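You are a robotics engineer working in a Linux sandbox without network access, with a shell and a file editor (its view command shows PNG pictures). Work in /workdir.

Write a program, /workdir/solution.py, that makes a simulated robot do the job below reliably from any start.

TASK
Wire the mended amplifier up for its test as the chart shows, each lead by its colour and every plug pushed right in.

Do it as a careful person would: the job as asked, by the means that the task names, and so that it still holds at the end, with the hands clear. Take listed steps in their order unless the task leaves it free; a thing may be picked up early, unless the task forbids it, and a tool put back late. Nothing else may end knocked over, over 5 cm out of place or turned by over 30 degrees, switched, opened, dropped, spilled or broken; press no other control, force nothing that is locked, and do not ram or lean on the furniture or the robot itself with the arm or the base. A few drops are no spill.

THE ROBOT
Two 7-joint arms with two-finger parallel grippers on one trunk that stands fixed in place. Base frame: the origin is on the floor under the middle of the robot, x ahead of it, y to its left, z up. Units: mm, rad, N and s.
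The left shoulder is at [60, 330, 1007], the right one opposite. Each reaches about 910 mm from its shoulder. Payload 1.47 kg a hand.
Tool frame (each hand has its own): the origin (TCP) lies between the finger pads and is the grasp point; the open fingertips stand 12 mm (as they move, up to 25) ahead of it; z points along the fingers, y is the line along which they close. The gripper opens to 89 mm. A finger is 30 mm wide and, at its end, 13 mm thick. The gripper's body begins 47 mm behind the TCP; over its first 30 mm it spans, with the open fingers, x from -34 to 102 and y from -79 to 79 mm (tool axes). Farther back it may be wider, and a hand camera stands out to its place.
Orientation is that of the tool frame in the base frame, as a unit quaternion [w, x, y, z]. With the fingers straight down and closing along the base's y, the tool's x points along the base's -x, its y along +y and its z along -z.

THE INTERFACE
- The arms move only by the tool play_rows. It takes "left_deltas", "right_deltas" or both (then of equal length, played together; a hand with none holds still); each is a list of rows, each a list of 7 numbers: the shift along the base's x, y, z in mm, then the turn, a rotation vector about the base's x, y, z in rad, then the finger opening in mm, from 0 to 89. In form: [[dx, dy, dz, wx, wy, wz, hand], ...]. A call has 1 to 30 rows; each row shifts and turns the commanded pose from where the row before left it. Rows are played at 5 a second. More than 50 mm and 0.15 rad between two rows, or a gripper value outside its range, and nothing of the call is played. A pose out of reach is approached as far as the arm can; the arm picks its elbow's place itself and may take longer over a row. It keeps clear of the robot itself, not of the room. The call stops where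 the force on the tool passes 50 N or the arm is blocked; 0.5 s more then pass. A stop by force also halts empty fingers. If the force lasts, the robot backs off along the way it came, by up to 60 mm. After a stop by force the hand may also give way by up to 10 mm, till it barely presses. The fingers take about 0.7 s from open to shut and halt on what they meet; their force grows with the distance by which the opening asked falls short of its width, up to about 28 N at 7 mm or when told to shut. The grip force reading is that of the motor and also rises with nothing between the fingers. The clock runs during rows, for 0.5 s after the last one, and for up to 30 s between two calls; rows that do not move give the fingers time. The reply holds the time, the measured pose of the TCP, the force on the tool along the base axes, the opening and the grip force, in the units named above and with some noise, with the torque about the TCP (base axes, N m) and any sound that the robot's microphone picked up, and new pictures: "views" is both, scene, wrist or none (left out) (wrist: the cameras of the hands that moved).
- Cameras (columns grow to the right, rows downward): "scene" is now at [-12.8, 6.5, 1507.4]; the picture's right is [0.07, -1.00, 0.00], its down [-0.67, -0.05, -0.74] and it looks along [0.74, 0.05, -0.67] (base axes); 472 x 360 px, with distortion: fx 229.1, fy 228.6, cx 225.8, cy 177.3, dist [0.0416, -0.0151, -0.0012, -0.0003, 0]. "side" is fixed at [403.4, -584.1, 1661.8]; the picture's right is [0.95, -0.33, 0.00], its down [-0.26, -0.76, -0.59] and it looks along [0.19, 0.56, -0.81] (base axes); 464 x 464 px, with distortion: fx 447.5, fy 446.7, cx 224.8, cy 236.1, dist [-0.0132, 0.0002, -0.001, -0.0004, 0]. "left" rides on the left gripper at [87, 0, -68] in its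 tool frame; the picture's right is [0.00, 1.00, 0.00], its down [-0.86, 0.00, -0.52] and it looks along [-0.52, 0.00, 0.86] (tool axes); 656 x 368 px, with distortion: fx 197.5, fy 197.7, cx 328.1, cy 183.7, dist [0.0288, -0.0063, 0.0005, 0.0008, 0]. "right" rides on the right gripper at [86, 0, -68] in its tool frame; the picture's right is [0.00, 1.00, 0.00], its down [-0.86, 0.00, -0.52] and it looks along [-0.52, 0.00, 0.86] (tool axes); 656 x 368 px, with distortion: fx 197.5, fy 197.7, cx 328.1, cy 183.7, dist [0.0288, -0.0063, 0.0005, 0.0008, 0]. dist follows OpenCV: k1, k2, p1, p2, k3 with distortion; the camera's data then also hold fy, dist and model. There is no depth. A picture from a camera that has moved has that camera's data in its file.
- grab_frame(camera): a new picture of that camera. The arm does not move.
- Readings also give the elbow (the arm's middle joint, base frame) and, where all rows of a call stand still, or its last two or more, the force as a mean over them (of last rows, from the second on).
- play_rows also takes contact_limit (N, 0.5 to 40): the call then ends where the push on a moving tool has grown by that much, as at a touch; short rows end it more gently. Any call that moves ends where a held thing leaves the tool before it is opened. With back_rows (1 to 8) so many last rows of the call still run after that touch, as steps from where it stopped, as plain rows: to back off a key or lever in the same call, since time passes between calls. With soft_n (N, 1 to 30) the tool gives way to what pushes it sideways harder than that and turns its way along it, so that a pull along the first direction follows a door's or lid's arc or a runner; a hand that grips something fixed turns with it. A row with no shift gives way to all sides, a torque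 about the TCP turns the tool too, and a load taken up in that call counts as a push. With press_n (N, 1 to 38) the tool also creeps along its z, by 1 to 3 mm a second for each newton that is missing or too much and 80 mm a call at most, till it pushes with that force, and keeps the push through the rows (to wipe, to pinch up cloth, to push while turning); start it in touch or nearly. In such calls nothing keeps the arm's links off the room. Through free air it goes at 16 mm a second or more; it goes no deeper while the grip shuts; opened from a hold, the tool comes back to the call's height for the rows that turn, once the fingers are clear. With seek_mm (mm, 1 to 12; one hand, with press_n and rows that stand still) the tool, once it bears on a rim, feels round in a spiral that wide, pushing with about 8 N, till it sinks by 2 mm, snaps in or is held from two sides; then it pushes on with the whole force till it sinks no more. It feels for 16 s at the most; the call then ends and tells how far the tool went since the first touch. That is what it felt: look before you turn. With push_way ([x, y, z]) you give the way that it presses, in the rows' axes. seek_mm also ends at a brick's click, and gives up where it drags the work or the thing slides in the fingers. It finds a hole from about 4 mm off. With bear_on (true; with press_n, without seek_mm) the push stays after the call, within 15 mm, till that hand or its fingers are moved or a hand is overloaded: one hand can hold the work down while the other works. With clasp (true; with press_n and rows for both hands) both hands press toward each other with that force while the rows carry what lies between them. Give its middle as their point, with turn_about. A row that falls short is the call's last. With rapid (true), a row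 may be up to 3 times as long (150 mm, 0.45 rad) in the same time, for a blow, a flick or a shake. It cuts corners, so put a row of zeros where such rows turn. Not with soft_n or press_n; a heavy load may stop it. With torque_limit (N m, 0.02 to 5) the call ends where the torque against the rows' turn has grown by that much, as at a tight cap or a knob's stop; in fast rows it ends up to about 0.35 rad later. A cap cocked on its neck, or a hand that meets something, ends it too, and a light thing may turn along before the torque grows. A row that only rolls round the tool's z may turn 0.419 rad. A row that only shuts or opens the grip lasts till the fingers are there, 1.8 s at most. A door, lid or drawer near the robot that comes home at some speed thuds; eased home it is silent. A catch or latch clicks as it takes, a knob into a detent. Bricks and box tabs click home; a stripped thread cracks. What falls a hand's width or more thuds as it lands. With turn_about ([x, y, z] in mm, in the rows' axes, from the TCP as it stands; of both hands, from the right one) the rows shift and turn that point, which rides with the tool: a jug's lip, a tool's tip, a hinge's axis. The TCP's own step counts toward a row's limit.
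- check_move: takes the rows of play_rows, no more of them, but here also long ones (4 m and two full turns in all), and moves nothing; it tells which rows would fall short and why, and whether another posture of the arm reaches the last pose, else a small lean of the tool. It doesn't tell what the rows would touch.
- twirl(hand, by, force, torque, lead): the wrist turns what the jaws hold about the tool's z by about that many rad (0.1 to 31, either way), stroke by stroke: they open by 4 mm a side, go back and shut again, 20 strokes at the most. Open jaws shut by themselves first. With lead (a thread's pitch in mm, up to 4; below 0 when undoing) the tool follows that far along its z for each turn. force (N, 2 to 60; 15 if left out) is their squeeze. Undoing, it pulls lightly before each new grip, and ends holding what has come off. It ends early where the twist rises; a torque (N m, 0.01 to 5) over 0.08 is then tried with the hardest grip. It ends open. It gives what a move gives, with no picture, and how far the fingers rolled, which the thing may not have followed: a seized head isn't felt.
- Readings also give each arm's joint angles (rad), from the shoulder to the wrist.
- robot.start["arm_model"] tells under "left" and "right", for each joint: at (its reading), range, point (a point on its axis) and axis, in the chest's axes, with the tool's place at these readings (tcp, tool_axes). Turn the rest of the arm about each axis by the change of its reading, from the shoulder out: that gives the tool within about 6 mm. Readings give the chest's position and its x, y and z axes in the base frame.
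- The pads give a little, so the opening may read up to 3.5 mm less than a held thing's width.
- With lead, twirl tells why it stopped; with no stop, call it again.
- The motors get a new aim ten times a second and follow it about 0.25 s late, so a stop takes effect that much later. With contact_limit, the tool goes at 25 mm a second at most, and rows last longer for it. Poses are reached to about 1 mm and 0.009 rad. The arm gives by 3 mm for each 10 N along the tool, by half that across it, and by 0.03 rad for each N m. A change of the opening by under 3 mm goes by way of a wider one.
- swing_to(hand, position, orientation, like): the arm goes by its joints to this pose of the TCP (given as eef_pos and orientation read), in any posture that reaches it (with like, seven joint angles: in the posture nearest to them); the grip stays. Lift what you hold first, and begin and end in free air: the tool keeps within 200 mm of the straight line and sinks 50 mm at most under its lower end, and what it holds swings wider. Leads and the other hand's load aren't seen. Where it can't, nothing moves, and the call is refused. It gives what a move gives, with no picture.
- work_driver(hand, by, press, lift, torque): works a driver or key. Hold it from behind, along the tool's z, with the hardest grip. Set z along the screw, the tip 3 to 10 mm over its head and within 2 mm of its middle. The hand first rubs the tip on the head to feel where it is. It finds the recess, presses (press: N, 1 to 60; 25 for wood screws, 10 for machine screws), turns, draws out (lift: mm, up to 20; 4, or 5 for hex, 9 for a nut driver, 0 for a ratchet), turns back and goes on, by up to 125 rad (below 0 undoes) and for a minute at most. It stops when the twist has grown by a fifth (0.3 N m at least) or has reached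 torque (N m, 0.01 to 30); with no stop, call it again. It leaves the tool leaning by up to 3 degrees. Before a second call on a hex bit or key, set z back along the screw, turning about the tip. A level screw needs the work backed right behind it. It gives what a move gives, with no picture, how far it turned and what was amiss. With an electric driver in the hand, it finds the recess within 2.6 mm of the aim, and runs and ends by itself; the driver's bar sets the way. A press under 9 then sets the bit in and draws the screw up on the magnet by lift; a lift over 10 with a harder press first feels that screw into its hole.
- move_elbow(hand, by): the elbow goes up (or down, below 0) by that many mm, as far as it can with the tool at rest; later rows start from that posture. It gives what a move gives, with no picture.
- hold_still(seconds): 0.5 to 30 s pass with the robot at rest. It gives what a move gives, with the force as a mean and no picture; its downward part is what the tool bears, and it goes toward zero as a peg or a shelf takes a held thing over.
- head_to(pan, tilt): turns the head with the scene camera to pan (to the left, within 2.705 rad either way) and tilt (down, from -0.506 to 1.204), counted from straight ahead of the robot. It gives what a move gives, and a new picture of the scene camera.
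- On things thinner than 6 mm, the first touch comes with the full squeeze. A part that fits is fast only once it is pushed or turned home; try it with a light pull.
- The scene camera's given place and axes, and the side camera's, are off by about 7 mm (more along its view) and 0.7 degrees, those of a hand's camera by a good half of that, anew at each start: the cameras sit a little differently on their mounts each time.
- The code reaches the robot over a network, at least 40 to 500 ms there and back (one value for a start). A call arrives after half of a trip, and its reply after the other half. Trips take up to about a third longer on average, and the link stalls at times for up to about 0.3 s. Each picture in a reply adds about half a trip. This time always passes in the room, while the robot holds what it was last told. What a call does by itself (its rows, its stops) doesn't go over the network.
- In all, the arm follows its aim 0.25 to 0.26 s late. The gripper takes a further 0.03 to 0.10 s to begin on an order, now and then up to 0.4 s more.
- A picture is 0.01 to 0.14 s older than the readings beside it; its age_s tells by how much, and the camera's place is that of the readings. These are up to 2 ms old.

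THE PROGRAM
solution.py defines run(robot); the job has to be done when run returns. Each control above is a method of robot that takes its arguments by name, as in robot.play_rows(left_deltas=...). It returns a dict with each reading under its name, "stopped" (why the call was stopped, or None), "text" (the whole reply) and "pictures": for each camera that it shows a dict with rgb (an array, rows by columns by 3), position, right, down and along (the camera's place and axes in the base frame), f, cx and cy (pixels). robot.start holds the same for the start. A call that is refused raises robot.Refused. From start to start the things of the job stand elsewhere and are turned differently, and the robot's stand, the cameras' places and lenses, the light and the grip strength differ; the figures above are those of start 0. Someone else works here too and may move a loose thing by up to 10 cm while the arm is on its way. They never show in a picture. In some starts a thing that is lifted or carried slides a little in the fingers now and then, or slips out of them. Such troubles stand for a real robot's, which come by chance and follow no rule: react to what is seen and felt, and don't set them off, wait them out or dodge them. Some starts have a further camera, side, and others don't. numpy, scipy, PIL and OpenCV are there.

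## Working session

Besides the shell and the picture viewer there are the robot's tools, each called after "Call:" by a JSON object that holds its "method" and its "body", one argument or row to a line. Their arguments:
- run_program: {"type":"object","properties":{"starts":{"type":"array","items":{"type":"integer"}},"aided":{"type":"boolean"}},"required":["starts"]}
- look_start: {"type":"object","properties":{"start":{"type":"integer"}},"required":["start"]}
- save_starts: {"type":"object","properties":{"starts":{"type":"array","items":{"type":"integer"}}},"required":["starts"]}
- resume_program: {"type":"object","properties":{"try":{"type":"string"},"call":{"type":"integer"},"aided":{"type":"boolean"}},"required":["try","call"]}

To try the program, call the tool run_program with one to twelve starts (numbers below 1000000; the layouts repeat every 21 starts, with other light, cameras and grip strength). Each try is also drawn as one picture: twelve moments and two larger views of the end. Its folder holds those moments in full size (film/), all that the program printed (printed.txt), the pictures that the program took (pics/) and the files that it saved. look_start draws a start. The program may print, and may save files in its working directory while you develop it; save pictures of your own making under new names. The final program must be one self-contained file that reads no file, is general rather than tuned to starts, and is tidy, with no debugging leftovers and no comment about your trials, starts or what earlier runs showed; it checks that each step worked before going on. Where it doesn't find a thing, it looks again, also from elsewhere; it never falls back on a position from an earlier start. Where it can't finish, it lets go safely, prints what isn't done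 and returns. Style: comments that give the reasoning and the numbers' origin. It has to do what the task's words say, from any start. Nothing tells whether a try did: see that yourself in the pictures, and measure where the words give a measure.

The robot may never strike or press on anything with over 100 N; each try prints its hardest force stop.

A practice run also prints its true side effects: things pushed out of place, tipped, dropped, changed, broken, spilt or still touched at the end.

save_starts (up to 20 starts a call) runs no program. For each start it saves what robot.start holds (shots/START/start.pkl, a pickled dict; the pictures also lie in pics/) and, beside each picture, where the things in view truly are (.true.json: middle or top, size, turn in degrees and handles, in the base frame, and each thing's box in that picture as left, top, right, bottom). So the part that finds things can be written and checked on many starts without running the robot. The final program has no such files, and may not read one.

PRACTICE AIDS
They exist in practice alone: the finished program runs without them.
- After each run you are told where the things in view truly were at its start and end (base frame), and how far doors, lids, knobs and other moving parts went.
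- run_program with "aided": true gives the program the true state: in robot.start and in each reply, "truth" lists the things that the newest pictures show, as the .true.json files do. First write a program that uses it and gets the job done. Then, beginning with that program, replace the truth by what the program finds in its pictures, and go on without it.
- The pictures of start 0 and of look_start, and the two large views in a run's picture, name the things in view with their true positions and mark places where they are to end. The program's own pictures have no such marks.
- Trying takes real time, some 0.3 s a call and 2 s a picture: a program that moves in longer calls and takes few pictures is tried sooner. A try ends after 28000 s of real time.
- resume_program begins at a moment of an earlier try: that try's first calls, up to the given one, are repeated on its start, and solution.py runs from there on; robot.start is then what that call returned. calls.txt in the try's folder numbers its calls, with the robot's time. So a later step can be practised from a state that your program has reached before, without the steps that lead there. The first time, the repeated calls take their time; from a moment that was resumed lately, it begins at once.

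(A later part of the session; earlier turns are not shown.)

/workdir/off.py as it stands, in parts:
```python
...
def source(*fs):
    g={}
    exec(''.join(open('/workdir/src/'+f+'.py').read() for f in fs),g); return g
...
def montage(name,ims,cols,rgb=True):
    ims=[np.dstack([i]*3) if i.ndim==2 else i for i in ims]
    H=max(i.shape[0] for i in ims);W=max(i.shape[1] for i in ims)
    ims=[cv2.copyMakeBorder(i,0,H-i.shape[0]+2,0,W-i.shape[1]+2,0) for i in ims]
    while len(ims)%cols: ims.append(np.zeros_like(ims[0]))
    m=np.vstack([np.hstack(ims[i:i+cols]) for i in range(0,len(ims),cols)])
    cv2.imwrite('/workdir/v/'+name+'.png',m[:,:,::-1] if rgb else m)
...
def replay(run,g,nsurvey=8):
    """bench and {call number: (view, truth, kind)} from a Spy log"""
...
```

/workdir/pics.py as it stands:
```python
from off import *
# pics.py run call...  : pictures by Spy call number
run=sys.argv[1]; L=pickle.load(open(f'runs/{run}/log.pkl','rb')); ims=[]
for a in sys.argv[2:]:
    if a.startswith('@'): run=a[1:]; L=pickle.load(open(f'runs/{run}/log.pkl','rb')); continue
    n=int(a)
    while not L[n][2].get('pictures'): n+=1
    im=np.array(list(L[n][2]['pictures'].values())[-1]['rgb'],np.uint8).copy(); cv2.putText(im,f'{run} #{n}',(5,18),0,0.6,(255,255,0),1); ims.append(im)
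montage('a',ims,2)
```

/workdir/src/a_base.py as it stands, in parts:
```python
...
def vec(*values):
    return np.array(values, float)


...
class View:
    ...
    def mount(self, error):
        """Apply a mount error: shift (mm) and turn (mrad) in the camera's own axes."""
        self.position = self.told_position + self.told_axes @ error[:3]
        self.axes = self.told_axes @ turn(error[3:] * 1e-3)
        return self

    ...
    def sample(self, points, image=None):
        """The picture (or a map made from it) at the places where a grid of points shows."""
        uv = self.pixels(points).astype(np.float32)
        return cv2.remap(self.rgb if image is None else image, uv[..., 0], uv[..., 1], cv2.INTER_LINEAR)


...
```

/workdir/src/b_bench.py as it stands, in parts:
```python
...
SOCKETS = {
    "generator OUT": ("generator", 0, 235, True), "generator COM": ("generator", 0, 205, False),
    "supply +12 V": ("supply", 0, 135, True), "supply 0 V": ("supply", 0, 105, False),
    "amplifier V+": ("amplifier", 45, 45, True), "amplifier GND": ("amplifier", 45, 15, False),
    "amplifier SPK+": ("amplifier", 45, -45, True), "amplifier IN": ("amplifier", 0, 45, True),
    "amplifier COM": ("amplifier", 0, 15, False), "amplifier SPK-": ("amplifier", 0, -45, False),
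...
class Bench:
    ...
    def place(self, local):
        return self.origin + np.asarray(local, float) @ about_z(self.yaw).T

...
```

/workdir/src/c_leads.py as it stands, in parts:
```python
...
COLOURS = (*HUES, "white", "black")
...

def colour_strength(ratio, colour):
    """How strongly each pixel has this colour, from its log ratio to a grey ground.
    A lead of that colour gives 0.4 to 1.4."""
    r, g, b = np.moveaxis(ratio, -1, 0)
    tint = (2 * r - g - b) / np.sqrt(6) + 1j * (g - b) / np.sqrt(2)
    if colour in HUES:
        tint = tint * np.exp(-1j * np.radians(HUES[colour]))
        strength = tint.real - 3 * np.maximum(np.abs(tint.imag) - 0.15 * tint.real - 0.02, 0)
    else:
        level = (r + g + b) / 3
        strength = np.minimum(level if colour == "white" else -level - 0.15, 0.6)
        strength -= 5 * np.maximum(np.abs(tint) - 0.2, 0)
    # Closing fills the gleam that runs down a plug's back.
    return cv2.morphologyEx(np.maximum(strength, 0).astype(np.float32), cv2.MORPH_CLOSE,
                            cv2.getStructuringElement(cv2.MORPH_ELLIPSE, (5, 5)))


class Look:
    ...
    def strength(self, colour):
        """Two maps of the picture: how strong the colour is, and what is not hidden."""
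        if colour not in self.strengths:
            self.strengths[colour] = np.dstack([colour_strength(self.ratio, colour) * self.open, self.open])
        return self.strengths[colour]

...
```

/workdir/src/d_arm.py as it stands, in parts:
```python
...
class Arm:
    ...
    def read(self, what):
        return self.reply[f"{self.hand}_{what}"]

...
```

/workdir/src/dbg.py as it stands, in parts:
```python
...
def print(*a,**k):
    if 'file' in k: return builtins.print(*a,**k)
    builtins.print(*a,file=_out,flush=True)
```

View /workdir/start0/pics/000_side.png

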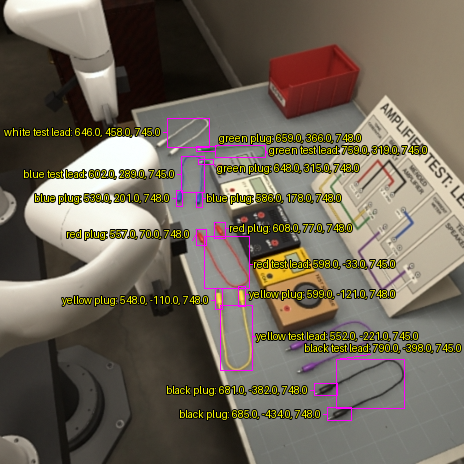

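```bash
cd /workdir && ls runs runs/008_start0 runs/006_start* | head -80; cat runs/008_start0/notes.txt | cut -c1-200 | head -90; cat t10.py t9.py | head -80
```

```text
runs:
002_start0
003_start0
004_start0
005_start0
006_start0
006_start15
006_start2
006_start4
006_start6
006_start9
007_start2
008_start0
008_start1
008_start2
008_start9

runs/006_start0:
calls.txt
film
film.png
log.pkl
pics
printed.txt
solution.py
views.pkl

runs/006_start15:
calls.txt
film
film.png
log.pkl
pics
printed.txt
solution.py
views.pkl

runs/006_start2:
calls.txt
film
film.png
log.pkl
pics
printed.txt
solution.py
views.pkl

runs/006_start4:
calls.txt
film
film.png
log.pkl
pics
printed.txt
solution.py
views.pkl

runs/006_start6:
calls.txt
film
film.png
log.pkl
pics
printed.txt
solution.py
views.pkl

runs/006_start9:
calls.txt
film
film.png
log.pkl
pics
printed.txt
solution.py
views.pkl

runs/008_start0:
bench.pkl
calls.log
bench [669.8   9.3 742.1] -0.011468786617282761
red [(array([-111.9,   50.8,    5.5]), 98, 0.97), (array([-60.4,  58.1,   5.5]), 98, 0.97)]
      option left reach 108 room 28
      option right reach 101 room 28
      option left reach 69 room 0
      option right reach 55 room 0
   hover: moved [-0.8  0.4  0. ] turned 1 score 0.98
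   grip: touch 0.2 width 11.6 shoulder [-19.1   0.   25.5]
   lay at [-125.  -65.    0.]
   sockets 4 [-0.1 -0.   0. ]
   entry: off [1.4 0.1 1.5] left 6.9 F [4.2, -1.6, -2.9] stopped in row 13 (left hand): the force on the tool changed by as much as was asked; the commanded pose now lies on the row's line, as far alo
   push: left 4.5 snap False F [2.2, -1.0, -0.9]
   rest F [2.7, 0.7, 0.6]
red second [(array([-88.2, -56.4,   5.5]), -134, 0.97)]
      option left reach 57 room 12
      option right reach 64 room 12
   hover: moved [-2.7 -2.5  0. ] turned 1 score 0.95
   grip: touch 0.4 width 11.9 shoulder [-18.4   0.   25.5]
   sockets 6 [ 0.2 -0.   0. ]
   entry: off [-0.1 -0.5 -0.1] left 9.9 F [-0.5, 0.1, 0.2] stopped in row 12 (left hand): the force on the tool changed by as much as was asked; the commanded pose now lies on the row's line, as far a
   push: left 9.5 snap False F [-0.7, 0.3, 1.3]
TROUBLE the plug did not go in
blue [(array([-79.8, 177.7,   5.5]), -116, 0.97), (array([-126.6,  200.9,    5.5]), -116, 0.97)]
      option left reach 145 room 0
      option right reach -78 room 0
      option left reach 192 room 29
      option right reach -63 room 29
   hover: moved [-0.  -1.3  0. ] turned 0 score 0.98
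   grip: touch 0.2 width 11.7 shoulder [-17.9   0.   25.3]
   lay at [-125.  145.    0.]
   sockets 6 [-0.   0.3  0. ]
   entry: off [-1.  -0.9  0.6] left 6.4 F [2.6, 0.4, 3.3] None
   push: left -0.8 snap True F [2.3, -0.5, 2.2]
   rest F [3.6, 0.8, 1.7]
refused it found no way there; nothing moved
blue second [(array([-103.2,  104.3,    5.5]), 142, 0.97)]
      option left reach 104 room 14
      option right reach 26 room 14
   hover: moved [-1.4 -0.3  0. ] turned 2 score 0.97
   grip: touch 0.2 width 12.6 shoulder [-16.2   0.   25.4]
   sockets 7 [-0.5  0.3  0. ]
   entry: off [-0.3 -0.1 -1.2] left 13.6 F [-0.8, -0.1, -0.2] stopped in row 10 (right hand): the force on the tool changed by as much as was asked; the commanded pose now lies on the row's line, as f
   seek: time_s: 246.6 [-1.9  0.6  5.2]
   push: left 4.4 snap False F [1.3, 1.2, 0.6]
   rest F [1.3, 1.3, -2.5]
black [(array([  26.1, -443. ,    5.5]), -174, 0.92), (array([  21.1, -391.6,    5.5]), -175, 0.88)]
      option left reach -306 room 114
      option right reach 15 room 114
      option left reach -266 room 63
      option right reach 24 room 63
   hover: moved [ 0.  -0.1  0. ] turned 0 score 0.87
   grip: touch 0.1 width 11.6 shoulder [-18.4   0.   25.7]
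   lay at [-125.  205.    0.]
   sockets 4 [-0.9  0.1  0. ]
   entry: off [-0.7 -1.2  0.7] left 7.1 F [2.4, 0.3, 3.3] None
   push: left 0.7 snap True F [1.0, 0.4, 1.8]
   rest F [2.8, -0.3, 3.2]
black second [(array([-102.1,  169.6,    5.5]), 107, 0.93)]
      option left reach 144 room 13
      option right reach 16 room 13
TROUBLE the plug is not where it was seen
yellow [(array([-123.6, -130.1,    5.5]), 78, 0.96), (array([ -72.6, -140.3,    5.5]), 78, 0.96)]
      option left reach 19 room 37
      option right reach 204 room 37
      option left reach -22 room 3
      option right reach 160 room 3
   hover: moved [-1.1 -0.6  0. ] turned 1 score 0.99
   grip: touch 0.3 width 11.3 shoulder [-16.8   0.   25.3]
   lay at [-125.  255.    0.]
TROUBLE carry: None
green [(array([-12.7, 303.7,   5.5]), 169, 0.97), (array([ -2. , 354.6,   5.5]), 168, 0.97)]
      option left reach 59 room 0
      option right reach -190 room 0
      option left reach 49 room 25
      option right reach -233 room 25
   hover: moved [-1.2 -0.4  0. ] turned 1 score 0.97
   grip: touch 0.1 width 11.5 shoulder [-18.6   0.   25.6]
   lay at [-135.  225.    0.]
   sockets 4 [0.2 0.2 0. ]
   entry: off [ 0.   0.  -0.1] left 5.9 F [0.5, 2.3, 4.2] None
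   push: left -0.8 snap True F [2.0, 0.5, 1.2]
   rest F [2.8, -1.2, 0.7]
green second [(array([-96. , 216.3,   5.5]), 114, 0.97)]
      option left reach 149 room 14
      option right reach -24 room 14
   hover: moved [ 12.5 -27.    0. ] turned 176 score 0.80
   hover: moved [-12.6  28.2   0. ] turned 177 score 0.92
   hover: moved [ 12.7 -28.6   0. ] turned 177 score 0.80
   grip: touch 0.3 width 11.8 shoulder [-20.6   0.   25.8]
   sockets 1 [ 0.3 -0.   0. ]
from off import *
g=source('a_base','b_bench','c_leads'); globals().update({k:v for k,v in g.items() if not k.startswith('__')})
b,V=replay('008_start2',g); A,B=V[33][0],V[100][0]
P={'BL':((319,568),(90,1100)),'BR':((1063,582),(773,1116)),'OUT':((369.5,367),(124,905)),'+':((1030,370.5),(730,917.5)),'IN':((637,369),(376,911)),'V+':((645,254),(374.5,802)),'SPK+':((780,253.5),(498,804)),'pTL':((318,83),(56,629)),'pTR':((1145,73),(812,640)),'pBL':((330,429),(92,967)),'pBR':((1072,436),(770,981))}
out={}
for k,(a,c) in P.items():
    M=np.zeros((3,3));r=np.zeros(3)
    for v,uv in ((A,np.array(a)),(B,np.array(c)-(0,602))):
        d=v.rays([(uv+0.5)/3-0.5+(170,0)])[0]; d/=norm(d); N=np.eye(3)-np.outer(d,d); M+=N; r+=N@v.position
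    out[k]=b.local(np.linalg.solve(M,r))
e=out['BL']-out['BR']; print(norm(e),bearing(e)-90); mid=(out['BL']+out['BR'])/2; print(mid)
for k in out: print(k,(out[k]-mid*(1,1,0))@about_z(bearing(e)-90))
from off import *
g=source('a_base','b_bench','c_leads'); globals().update({k:v for k,v in g.items() if not k.startswith('__')})
for run in ('008_start1','008_start0','008_start9','008_start2','006_start15','006_start4'):
    f=f'runs/{run}/bench.pkl'
    b,V=replay(run,g) if os.path.exists(f) else (None,None)
    vs=[V[k][0] for k in list(V)[:8]] if b else views(run,g)
    b2=Bench(); b2.recognise(vs[0].mount(np.zeros(6))); n=[]
    for v in vs: n.append(b2.sight(v,14)); r=b2.adjust()
    print(run,n,round(r,3),b2.origin,round(b2.yaw,2),np.abs(list(b2.offsets.values())).max(0), b and b2.mounts['left']-b.mounts['left'])
J=json.load(open('shots/0/pics/000_scene.true.json')); print(type(J), list(J)[:10] if isinstance(J,dict) else '')
names=set()
for s in range(20):
    for f in glob.glob(f'shots/{s}/pics/*.true.json'):
        for v in json.load(open(f)).values():
            if isinstance(v,list):
                for t in v:
                    if isinstance(t,dict): names.add(t['name'])
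print(names)
# chart geometry from two views
b,V=replay('008_start2',g); ims=[]
for k in (33,100):
    ims.append(cv2.resize(V[k][0].rgb[0:200,170:600],None,fx=3,fy=3,interpolation=cv2.INTER_CUBIC))
montage('a',ims,1)
```

View /workdir/runs/008_start2/film.png

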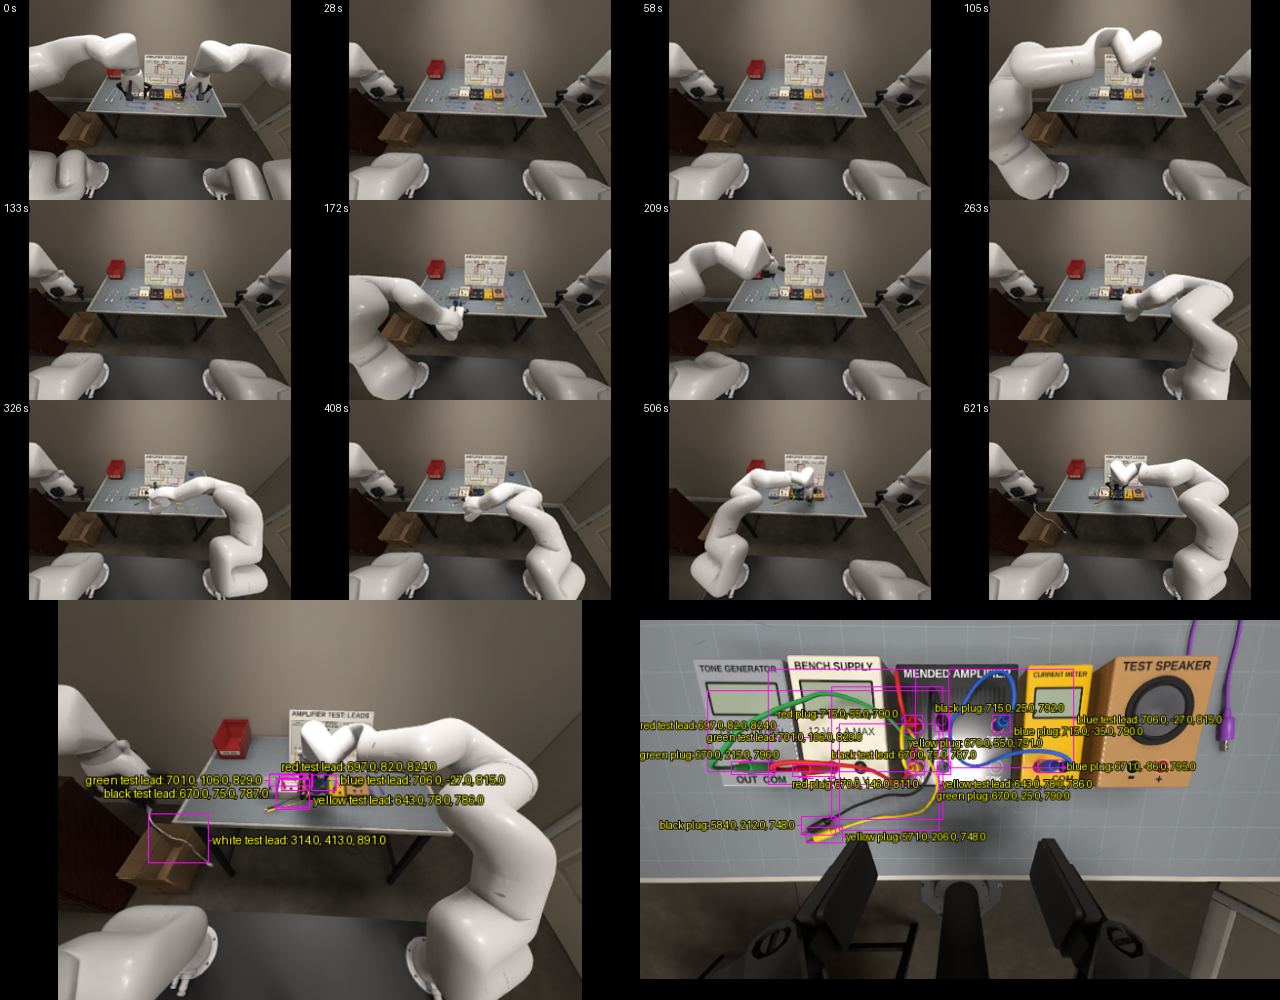

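```bash
cd /workdir && python3 pics.py 008_start2 10 14 24 33 && cut -c1-170 runs/008_start2/calls.log | sed -n 1,75p
```

```text
  #1 swing  real=2.8 t=4.1 r n=0 p=[349.9, -460.2, 1060.5] F=[-1.1, -0.9, 0.1] w=88.9 gf=0.0 q=[-0.  -0.6 -0.3  2.3 -0.2  1.4  0.2]
  #2 play_  real=1.9 t=6.7 l n=9 p=[578.9, 100.5, 940.3] F=[0.5, 0.5, -0.3] w=88.5 gf=0.1 q=[ 0.8  0.4 -0.5  1.7  0.2  1.1 -2.9]
  #3 grab_ {'camera': 'left'} real=1.9
  #4 play_  real=4.6 t=14.5 l n=26 p=[654.3, 400.6, 933.0] F=[-0.8, 0.2, -0.4] w=88.5 gf=0.0 q=[ 0.9  0.5 -1.1  1.9  0.8  0.8 -0.6]
  #5 grab_ {'camera': 'left'} real=1.7
  #6 play_  real=2.5 t=18.5 l n=10 p=[597.6, 121.4, 883.3] F=[-1.0, -0.1, 0.5] w=88.5 gf=0.1 q=[ 1.5  0.6 -1.2  2.1  0.8  0.5 -0.1]
  #7 grab_ {'camera': 'left'} real=1.5
  #8 play_  real=2.4 t=22.2 l n=9 p=[558.3, 70.7, 881.0] F=[0.2, 1.3, 0.2] w=88.5 gf=0.0 q=[ 1.3  0.8 -0.5  2.3  0.9 -1.   0.1]
  #9 grab_ {'camera': 'left'} real=1.7
  #10 play_  real=1.6 t=24.9 l n=3 p=[557.7, 71.0, 1001.4] F=[0.2, 0.2, 0.0] w=88.5 gf=0.0 q=[ 1.5  0.4 -0.6  2.3  1.1 -0.8 -0.3]
  #11 swing  real=2.5 t=28.3 l n=0 p=[349.9, 460.1, 1060.1] F=[-0.4, 0.3, -0.6] w=88.5 gf=0.1 q=[-0.  -0.6 -0.3  2.3 -0.2  1.4  0.2]
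  #12 play_  real=5.2 t=34.9 r n=29 p=[579.9, -100.9, 938.9] F=[-0.2, 0.1, -0.4] w=88.9 gf=0.0 q=[ 0.6  0.4 -0.2  1.7  0.1  1.1 -2.8]
  #13 grab_ {'camera': 'right'} real=1.5
  #14 play_  real=5.1 t=42.7 r n=26 p=[649.6, -381.2, 930.8] F=[-0.6, 0.6, 0.0] w=88.9 gf=0.1 q=[ 0.6  0.3 -0.8  2.   0.4  0.6 -0.4]
  #15 grab_ {'camera': 'right'} real=1.8
  #16 play_  real=2.8 t=46.9 r n=10 p=[598.5, -101.6, 882.4] F=[0.5, 0.3, 0.5] w=88.9 gf=0.1 q=[ 1.2  0.4 -0.8  2.1  0.2  0.4  0.4]
  #17 grab_ {'camera': 'right'} real=1.3
  #18 play_  real=2.7 t=50.9 r n=9 p=[559.5, -51.3, 881.8] F=[0.3, -0.2, 0.1] w=88.9 gf=0.1 q=[ 1.9  1.2 -1.1  2.4  0.6 -0.5  0.9]
  #19 grab_ {'camera': 'right'} real=1.6
  #20 play_  real=1.9 t=53.8 r n=3 p=[559.1, -51.7, 998.9] F=[0.5, -0.5, 0.1] w=88.9 gf=0.1 q=[ 2.   1.  -1.4  2.5  0.5 -0.4  0.7]
  #21 swing  real=2.8 t=57.5 r n=0 p=[349.6, -460.5, 1060.3] F=[0.4, 1.4, -0.7] w=88.9 gf=0.1 q=[-0.  -0.6 -0.3  2.3 -0.2  1.4  0.2]
  #22 play_  real=16.2 t=83.5 l n=15 p=[540.0, 4.3, 924.3] F=[-0.2, 0.2, -0.1] w=88.5 gf=0.1 q=[ 0.4  0.2  0.3  2.  -0.4  0.7  1. ]
  #23 grab_ {'camera': 'left'} real=1.6
  #24 play_  real=4.6 t=90.1 l n=19 p=[545.8, 6.8, 834.8] F=[-0.2, -0.1, 0.2] w=21.8 gf=0.1 q=[ 0.2  0.6  0.5  1.6 -0.5  1.1 -0.8]
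  #25 grab_ {'camera': 'left'} real=2.8
  #26 play_  real=2.3 t=93.8 l n=5 p=[546.7, 9.2, 776.1] F=[0.7, 0.2, -0.3] w=21.8 gf=0.1 q=[ 0.3  0.7  0.5  1.6 -0.6  1.  -0.8]
  #27 play_ {'contact_limit': 3} real=1.7 t=96.2 l n=8 p=[546.9, 9.7, 769.7] F=[0.7, 0.0, -0.6] w=21.8 gf=0.3 q=[ 0.3  0.7  0.5  1.6 -0.6  1.  -0.8] >> ["stopped in row 8
  #28 play_  real=1.9 t=97.5 l n=2 p=[546.9, 9.7, 769.7] F=[-0.1, 1.1, 0.6] w=11.7 gf=28.0 q=[ 0.3  0.7  0.5  1.6 -0.6  1.  -0.8]
  #29 play_  real=13.1 t=104.6 l n=30 p=[508.5, -95.0, 1141.1] F=[0.7, 0.9, 0.2] w=11.7 gf=28.1 q=[ 0.5  0.2  0.4  1.5 -0.6  1.1  1.1]
  #30 play_  real=3.1 t=106.2 l n=4 p=[499.0, -115.4, 1141.6] F=[-0.6, -0.1, -0.9] w=11.7 gf=28.0 q=[ 0.6  0.2  0.4  1.4 -0.7  1.2  1.2]
  #31 play_  real=6.0 t=109.5 l n=13 p=[518.2, 55.0, 905.8] F=[-0.2, -0.9, 0.9] w=11.7 gf=27.6 q=[ 0.4  0.1  0.2  2.3 -1.4  0.4  1.9]
  #32 play_  real=4.3 t=111.9 l n=8 p=[661.2, 54.6, 881.3] F=[0.6, -0.4, 0.8] w=11.7 gf=27.7 q=[ 0.4  0.5  0.2  2.  -2.4  1.   2.7]
  #33 grab_ {'camera': 'left'} real=1.9
  #34 play_  real=4.1 t=114.9 l n=8 p=[691.0, 54.8, 829.7] F=[-0.6, -0.1, -0.8] w=11.7 gf=27.9 q=[ 0.4  0.7  0.2  1.9 -2.5  1.   2.7]
  #35 play_ {'contact_limit': 5} real=5.9 t=118.2 l n=13 p=[692.9, 54.2, 812.2] F=[0.2, 1.1, 3.8] w=11.7 gf=28.1 q=[ 0.4  0.8  0.2  1.9 -2.5  1.   2.7]
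  #36 play_ {'contact_limit': 16} real=5.3 t=121.0 l n=12 p=[693.1, 54.4, 805.3] F=[1.2, -0.3, 0.8] w=11.7 gf=28.2 q=[ 0.4  0.8  0.2  1.9 -2.5  1.1  2.7] >> ['heard: snap
  #37 play_  real=1.8 t=122.4 l n=3 p=[693.2, 54.6, 805.4] F=[2.4, -0.5, 0.1] w=11.7 gf=27.7 q=[ 0.4  0.8  0.2  1.9 -2.5  1.   2.8]
  #38 play_  real=2.1 t=124.1 l n=2 p=[692.4, 54.5, 805.9] F=[-0.2, 0.3, -0.1] w=17.8 gf=0.1 q=[ 0.4  0.8  0.2  1.9 -2.5  1.   2.8]
  #39 play_  real=1.3 t=125.7 l n=4 p=[647.0, 55.4, 814.3] F=[0.6, 0.1, -0.3] w=17.8 gf=0.2 q=[ 0.4  0.7  0.2  2.1 -2.5  1.1  2.8]
  #40 play_  real=2.3 t=127.9 l n=7 p=[538.2, 54.1, 843.6] F=[0.0, -0.1, 0.3] w=17.8 gf=0.0 q=[ 0.5  0.4  0.3  2.4 -2.3  1.2  2.8]
  #41 grab_ {'camera': 'left'} real=1.4
  #42 play_  real=1.3 t=129.8 l n=4 p=[537.8, 55.2, 1000.9] F=[-0.4, 0.1, 0.5] w=88.4 gf=0.0 q=[ 0.4 -0.   0.3  2.4 -2.1  0.9  2.5]
  #43 swing  real=2.8 t=133.3 l n=0 p=[350.1, 460.5, 1060.4] F=[0.2, 0.0, 0.2] w=88.4 gf=0.1 q=[-0.  -0.6 -0.3  2.3 -0.2  1.4  0.2]
  #44 play_  real=4.1 t=137.7 l n=18 p=[535.6, -115.8, 923.0] F=[-0.4, -0.5, -0.3] w=88.4 gf=0.1 q=[ 0.5  0.5  0.4  1.6 -0.6  0.9  1.1]
  #45 grab_ {'camera': 'left'} real=1.4
  #46 play_  real=3.4 t=142.5 l n=14 p=[573.3, -77.4, 833.2] F=[-0.5, -0.5, 0.4] w=22.1 gf=0.0 q=[ 0.4  0.8  0.3  1.3 -0.1  1.   1.6]
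  #47 grab_ {'camera': 'left'} real=1.8
  #48 play_  real=1.9 t=145.2 l n=5 p=[573.0, -80.9, 775.3] F=[0.2, 0.2, 0.4] w=22.1 gf=0.0 q=[ 0.4  0.9  0.3  1.3 -0.1  0.9  1.6]
  #49 play_ {'contact_limit': 3} real=1.6 t=147.3 l n=8 p=[573.3, -79.9, 769.3] F=[0.6, 0.1, 0.4] w=22.1 gf=0.0 q=[ 0.4  0.9  0.3  1.3 -0.1  0.9  1.6] >> ["stopped in row
  #50 play_  real=1.9 t=149.1 l n=2 p=[573.5, -79.8, 770.4] F=[-0.4, 1.0, 2.5] w=11.6 gf=28.7 q=[ 0.4  0.9  0.3  1.3 -0.1  0.9  1.6]
  #51 play_  real=10.7 t=154.6 l n=23 p=[758.8, 143.6, 892.2] F=[-0.1, 0.5, -0.6] w=11.6 gf=27.8 q=[ 0.4  0.6 -0.2  1.6 -2.2  0.2  2.4]
  #52 play_  real=4.9 t=156.9 l n=8 p=[615.5, 144.2, 895.9] F=[-0.3, -0.4, 1.3] w=11.6 gf=28.4 q=[ 0.5  0.3  0.   2.4 -2.6  1.   2.9]
  #53 grab_ {'camera': 'left'} real=1.4
  #54 play_  real=3.8 t=159.8 l n=8 p=[645.5, 144.1, 844.1] F=[-0.3, 0.4, 0.0] w=11.6 gf=28.3 q=[ 0.5  0.5 -0.   2.2 -2.6  1.   2.9]
  #55 play_ {'contact_limit': 5} real=5.2 t=163.3 l n=13 p=[644.5, 144.6, 828.3] F=[0.0, 1.6, 0.4] w=11.6 gf=27.7 q=[ 0.5  0.5 -0.   2.2 -2.6  1.   3. ] >> ["stopped in r
  #56 play_ {'contact_limit': 16} real=4.3 t=165.8 l n=13 p=[645.5, 144.5, 822.9] F=[0.1, 0.3, -0.8] w=11.6 gf=27.9 q=[ 0.5  0.6 -0.   2.2 -2.6  1.1  3. ] >> ["stopped in
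  #57 play_  real=1.7 t=167.2 l n=3 p=[645.4, 144.5, 822.9] F=[0.6, -0.7, 0.6] w=11.6 gf=27.5 q=[ 0.5  0.5 -0.   2.2 -2.6  1.1  3. ]
  #58 play_  real=1.5 t=168.6 l n=2 p=[645.3, 145.6, 822.9] F=[-0.2, -0.3, -0.2] w=17.5 gf=0.1 q=[ 0.5  0.5 -0.   2.2 -2.6  1.1  3. ]
  #59 play_  real=1.1 t=170.1 l n=4 p=[599.7, 145.4, 830.7] F=[0.3, 0.5, 0.0] w=17.5 gf=0.0 q=[ 0.5  0.4  0.   2.4 -2.6  1.1  3. ]
  #60 play_  real=1.7 t=172.3 l n=7 p=[490.9, 145.8, 860.2] F=[1.2, 0.5, -0.3] w=17.5 gf=0.0 q=[ 0.6  0.2  0.1  2.7 -2.4  1.2  2.9]
  #61 grab_ {'camera': 'left'} real=1.8
  #62 play_  real=1.4 t=174.4 l n=4 p=[489.8, 145.2, 999.4] F=[0.4, -0.2, 0.2] w=89.0 gf=0.0 q=[ 0.5 -0.3  0.1  2.7 -2.2  0.8  2.6]
  #63 swing  real=3.4 t=178.6 l n=0 p=[349.8, 460.5, 1060.1] F=[-0.5, 0.3, 0.0] w=89.0 gf=0.0 q=[-0.  -0.6 -0.3  2.3 -0.2  1.4  0.2]
  #64 play_  real=2.7 t=182.6 r n=16 p=[619.4, 11.1, 921.5] F=[0.1, -0.6, -0.1] w=88.9 gf=0.1 q=[ 0.4  0.5  0.2  1.6 -0.4  0.8  0.9]
  #65 grab_ {'camera': 'right'} real=1.7
  #66 play_  real=1.1 t=184.3 r n=2 p=[618.7, 9.9, 999.4] F=[0.2, -0.1, -0.9] w=88.9 gf=0.0 q=[ 0.4  0.4  0.2  1.5 -0.4  1.   0.8]
  #67 swing  real=1.5 t=186.4 r n=0 p=[349.8, -459.9, 1060.2] F=[0.2, 0.3, -0.5] w=88.9 gf=0.1 q=[-0.  -0.6 -0.3  2.3 -0.2  1.4  0.2]
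  #68 play_  real=2.2 t=189.7 l n=13 p=[539.2, 124.7, 922.9] F=[0.2, 1.5, 0.5] w=89.0 gf=0.0 q=[ 0.3  0.   0.2  2.2 -0.3  0.6  0.7]
  #69 grab_ {'camera': 'left'} real=1.2
  #70 play_  real=4.0 t=194.8 l n=17 p=[546.9, 138.0, 834.9] F=[-0.1, 0.7, 0.1] w=21.9 gf=0.0 q=[0.2 0.3 0.1 2.  0.2 0.7 1.7]
  #71 grab_ {'camera': 'left'} real=2.2
  #72 play_  real=2.6 t=198.9 l n=5 p=[548.4, 135.9, 776.8] F=[0.0, 0.4, 0.6] w=21.9 gf=0.1 q=[0.2 0.4 0.1 2.1 0.2 0.6 1.6]
  #73 play_ {'contact_limit': 3} real=1.8 t=201.3 l n=8 p=[548.6, 136.0, 769.6] F=[0.0, -1.0, 0.2] w=21.9 gf=0.0 q=[0.2 0.5 0.1 2.1 0.2 0.6 1.6] >> ["stopped in row 8 (le
  #74 play_  real=1.3 t=202.7 l n=2 p=[548.5, 136.1, 769.6] F=[0.6, -0.6, -0.4] w=11.5 gf=28.2 q=[0.2 0.5 0.1 2.1 0.2 0.6 1.6]
  #75 play_  real=12.5 t=209.4 l n=29 p=[498.4, 154.9, 1141.3] F=[-0.6, 1.1, 0.2] w=11.5 gf=28.1 q=[ 0.3 -0.4  0.2  2.2 -0.2  0.8  0.6]
```

```bash
cd /workdir && python3 pics.py 008_start2 9 19 @008_start9 9 19 @008_start1 9 19 @008_start0 9 19
```

```text
(no output)
```

View /workdir/v/a.png

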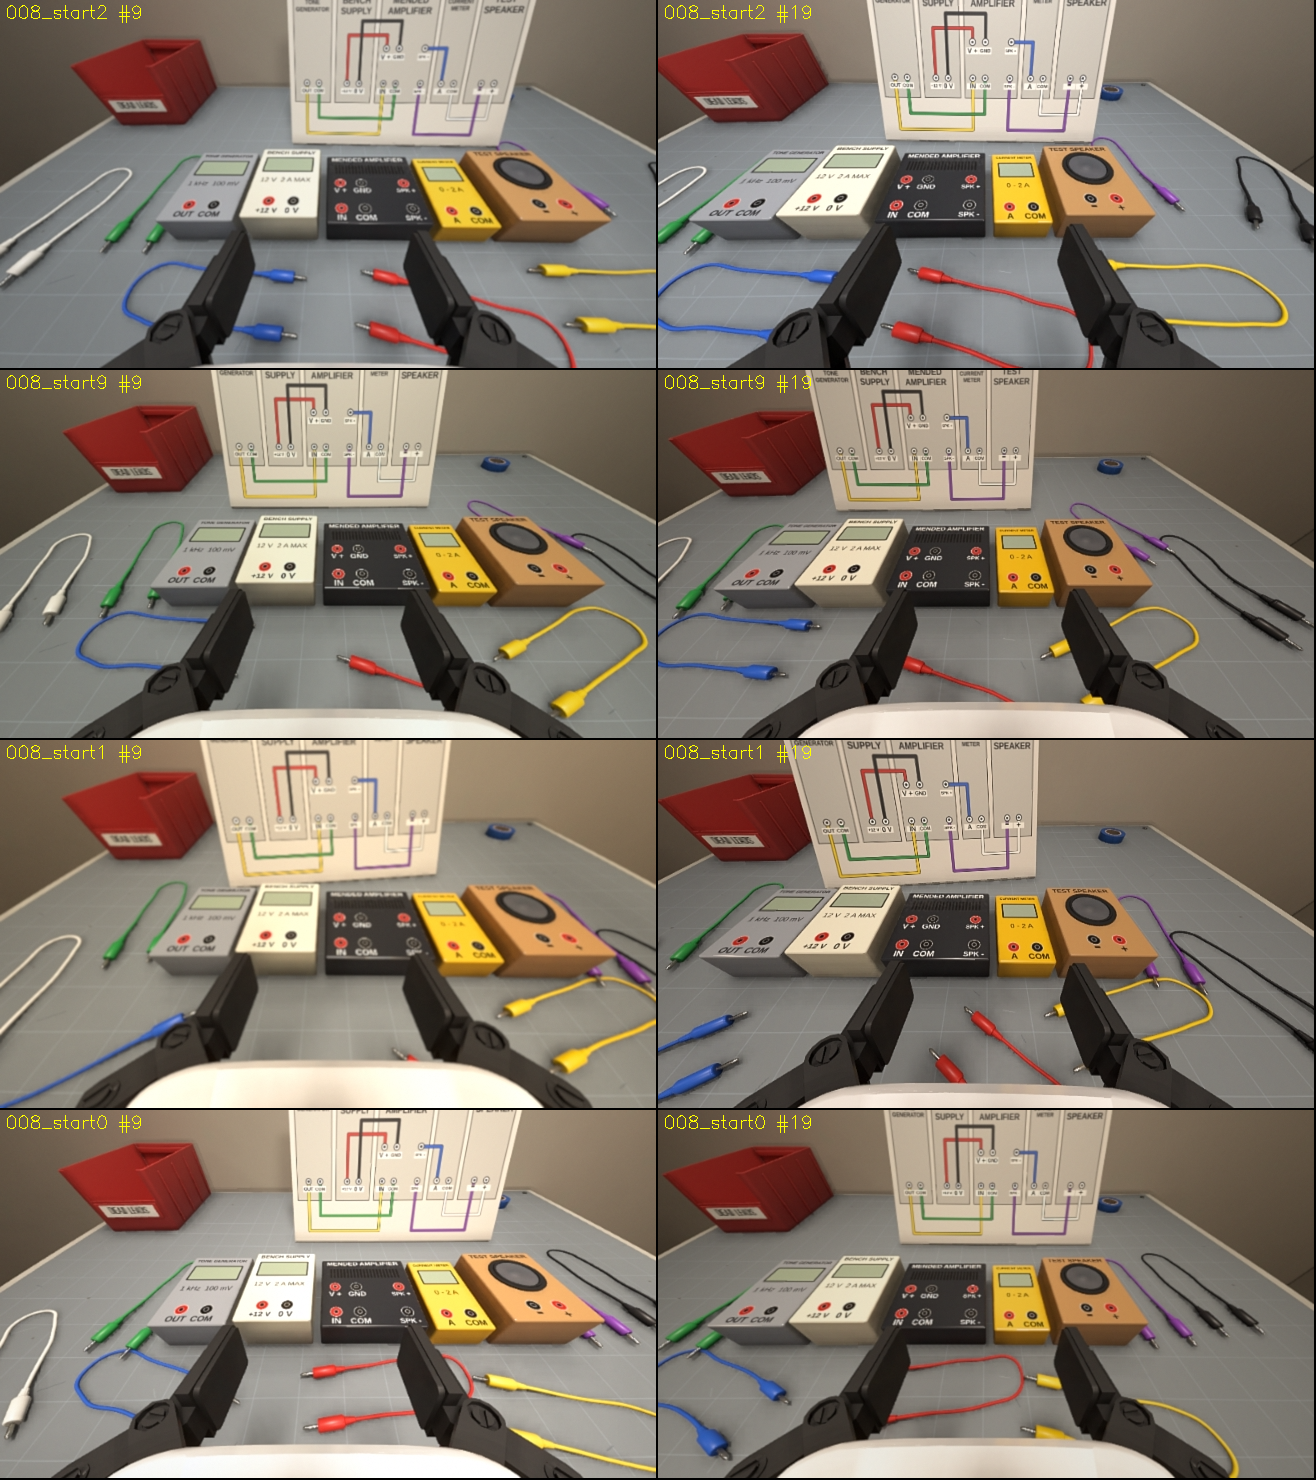

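```bash
cd /workdir && cat > src/c_chart.py <<'EOF'


# ---------------------------------------------------------------- the chart

# The board, measured in close pictures: half its width and how far it leans back. It draws
# the instruments from above, 0.771 times as wide, with the front sockets 114 mm up its face
# and the rear ones 171 mm.
BOARD_HALF, BOARD_LEAN = 210.7, np.radians(29.5)
DRAWN = {name: vec(0.771 * left - 2.6, 171.2 if back else 114.1) for name, (_, back, left, _) in SOCKETS.items()}


def on_board(bench, stands, spots):
    """Spots (left, up) of a board whose foot stands at (back, left, yaw) in bench axes."""
    back, left, yaw = np.moveaxis(np.asarray(stands)[..., None, :], -1, 0)
    depth, cos, sin = spots[..., 1] * np.sin(BOARD_LEAN), np.cos(np.radians(yaw)), np.sin(np.radians(yaw))
    return bench.place(np.stack(np.broadcast_arrays(
        back + cos * depth - sin * spots[..., 0], left + sin * depth + cos * spots[..., 0],
        5 + spots[..., 1] * np.cos(BOARD_LEAN)), -1))


def find_board(view, bench):
    """Where the board stands, or None. Its foot and sides are brighter inside than outside."""
    light = np.log(view.mount(bench.mounts[view.hand]).rgb[..., 1] + np.float32(10))
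    steps = np.linspace(0, 1, 9)[:, None]
    rim = np.concatenate([(BOARD_HALF, 20) + steps * (0, 150), (-BOARD_HALF, 20) + steps * (0, 150),
                          (-180, 0) + steps * (360, 0)])
    inward = np.repeat([(-1, 0), (1, 0), (0, 1)], len(steps), axis=0)
    stand = vec(210, 0, 0)
    for reach, step, margin in (((80, 250, 24), (8, 8, 4), 9), ((12, 12, 4), (1, 1, 0.5), 2.5)):
        stands = stand + np.array(list(itertools.product(*[np.arange(-r, r + 0.1, s) for r, s in zip(reach, step)])))
        inner, outer = (view.sample(on_board(bench, stands, rim + side * margin * inward), light) for side in (1, -1))
        edges = np.where(outer > 0, np.minimum(inner - outer, 0.8), 0).reshape(len(stands), 3, -1).mean(-1)
        best = np.argmax(edges.sum(-1))
        stand = stands[best]
    return stand if edges[best].min() > 0.15 else None


def read_chart(view, bench, stand):
    """For each socket and colour, how surely such a line leaves that socket on the chart.
    Lines leave upward or sideways, or go down behind the socket's name."""
    stubs = ((0, 1, 8, 20), (1, 0, 8, 15), (-1, 0, 8, 15), (0, -1, 27, 39))
    paper = np.log(view.sample(on_board(bench, stand, np.stack(np.meshgrid(
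        np.arange(-200.0, 200, 8), np.arange(80.0, 200, 8)), -1))) + np.float32(10))
    ratio = np.log(view.rgb + np.float32(10)) - np.median(paper, (0, 1))
    r, g, b = np.moveaxis(ratio, -1, 0)
    maps = {colour: tint_strength(ratio, colour) for colour in COLOURS}
    votes = np.zeros((len(SOCKETS), len(COLOURS)))
    for (i, name), (x, y, near, far) in itertools.product(enumerate(SOCKETS), stubs):
        spots = DRAWN[name] + np.linspace(near, far, 7)[:, None, None] * (x, y) + np.arange(-3.0, 4)[:, None] * (y, x)
        for j, colour in enumerate(COLOURS):
            if colour != "white":  # A white line hardly shows on the paper: it takes the sockets left over.
                line = view.sample(on_board(bench, stand, spots), maps[colour]).max(1)
                votes[i, j] = max(votes[i, j], np.percentile(line, 25))
    return votes
EOF
python3 - <<'EOF'
import re
s=open('/workdir/src/c_leads.py').read()
s=s.replace('''def colour_strength(ratio, colour):''','''def tint_strength(ratio, colour):''')
s=s.replace('''    # Closing fills the gleam that runs down a plug's back.
    return cv2.morphologyEx(np.maximum(strength, 0).astype(np.float32), cv2.MORPH_CLOSE,
                            cv2.getStructuringElement(cv2.MORPH_ELLIPSE, (5, 5)))
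''','''    return np.maximum(strength, 0).astype(np.float32)
''')
s=s.replace('''            self.strengths[colour] = np.dstack([colour_strength(self.ratio, colour) * self.open, self.open])
''','''            # Closing fills the gleam that runs down a plug's back.
            closed = cv2.morphologyEx(tint_strength(self.ratio, colour), cv2.MORPH_CLOSE,
                                      cv2.getStructuringElement(cv2.MORPH_ELLIPSE, (5, 5)))
            self.strengths[colour] = np.dstack([closed * self.open, self.open])
''')
open('/workdir/src/c_leads.py','w').write(s)
EOF
cat > t11.py <<'EOF'
from off import *
import time
g=source('a_base','b_bench','c_leads','c_chart'); globals().update({k:v for k,v in g.items() if not k.startswith('__')})
ims=[]
for run in ('008_start1','008_start0','008_start9','008_start2'):
    b,V=replay(run,g)
    for k in (9,19):
        v=V[k][0]; t=time.time(); st=find_board(v,b); 
        if st is None: print(run,k,None); continue
        votes=read_chart(v,b,st)
        s=np.sort(votes,1)
        print(run,k,st,round(time.time()-t,1),' '.join(f'{COLOURS[votes[i].argmax()][:3]}{s[i,-1]:.1f}/{s[i,-2]:.1f}' for i in range(14)))
        sp=np.stack(np.meshgrid(np.arange(220.,-220,-.7),np.arange(230.,-10,-.7)),-1)
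        im=v.sample(on_board(b,st,sp))
        for n in DRAWN: cv2.circle(im,(int((220-DRAWN[n][0])/.7),int((230-DRAWN[n][1])/.7)),2,(255,0,255),-1)
        ims.append(im)
montage('a',ims,2)
EOF
python3 t11.py
```

```text
008_start1 9 [191.  40.   8.] 1.4 yel0.4/0.0 gre0.2/0.2 red0.4/0.0 bla0.6/0.0 red0.4/0.0 bla0.6/0.0 blu0.4/0.0 yel0.3/0.0 bla0.3/0.2 pur0.2/0.1 blu0.4/0.0 blu0.0/0.0 pur0.2/0.1 blu0.0/0.0
008_start1 19 [192.  41.   8.] 0.6 yel0.7/0.0 gre0.4/0.2 red0.6/0.0 bla0.6/0.0 red0.6/0.0 bla0.6/0.0 blu0.5/0.1 yel0.6/0.0 gre0.4/0.1 pur0.4/0.1 blu0.5/0.0 blu0.0/0.0 pur0.4/0.0 blu0.0/0.0
008_start0 9 [224. -84.   0.] 0.8 yel0.4/0.0 gre0.3/0.1 red0.5/0.0 bla0.6/0.0 red0.5/0.0 bla0.6/0.0 blu0.5/0.0 yel0.3/0.0 gre0.3/0.1 pur0.3/0.1 blu0.4/0.0 blu0.1/0.0 pur0.3/0.1 blu0.1/0.0
008_start0 19 [225. -82.  -1.] 0.5 yel0.4/0.0 gre0.3/0.1 red0.5/0.0 bla0.6/0.0 red0.4/0.0 bla0.6/0.0 blu0.3/0.0 yel0.4/0.0 gre0.3/0.1 pur0.3/0.0 blu0.4/0.0 blu0.0/0.0 pur0.3/0.0 blu0.0/0.0
008_start9 9 [214.  56.   0.] 0.5 yel0.5/0.0 gre0.3/0.2 red0.5/0.0 bla0.6/0.0 red0.5/0.0 bla0.6/0.0 blu0.4/0.0 yel0.4/0.0 gre0.3/0.1 pur0.3/0.0 blu0.4/0.0 blu0.0/0.0 pur0.3/0.0 blu0.0/0.0
008_start9 19 [211.   55.    0.5] 0.7 yel0.6/0.0 gre0.3/0.2 red0.6/0.0 bla0.6/0.1 red0.6/0.0 bla0.6/0.0 blu0.5/0.0 yel0.5/0.0 gre0.3/0.1 pur0.3/0.0 blu0.5/0.0 bla0.1/0.0 pur0.3/0.1 blu0.0/0.0
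008_start2 9 [194. -72.  -1.] 0.5 yel0.4/0.0 gre0.2/0.2 red0.4/0.0 bla0.6/0.0 red0.5/0.0 bla0.6/0.0 blu0.5/0.0 yel0.4/0.0 gre0.3/0.1 pur0.3/0.1 blu0.4/0.0 blu0.0/0.0 pur0.3/0.1 blu0.0/0.0
008_start2 19 [195.  -70.   -1.5] 0.5 yel0.6/0.0 gre0.4/0.1 red0.5/0.0 bla0.6/0.0 red0.5/0.0 bla0.6/0.0 blu0.4/0.0 yel0.5/0.0 gre0.3/0.2 pur0.3/0.1 blu0.5/0.0 blu0.0/0.0 pur0.3/0.0 bla0.0/0.0
```

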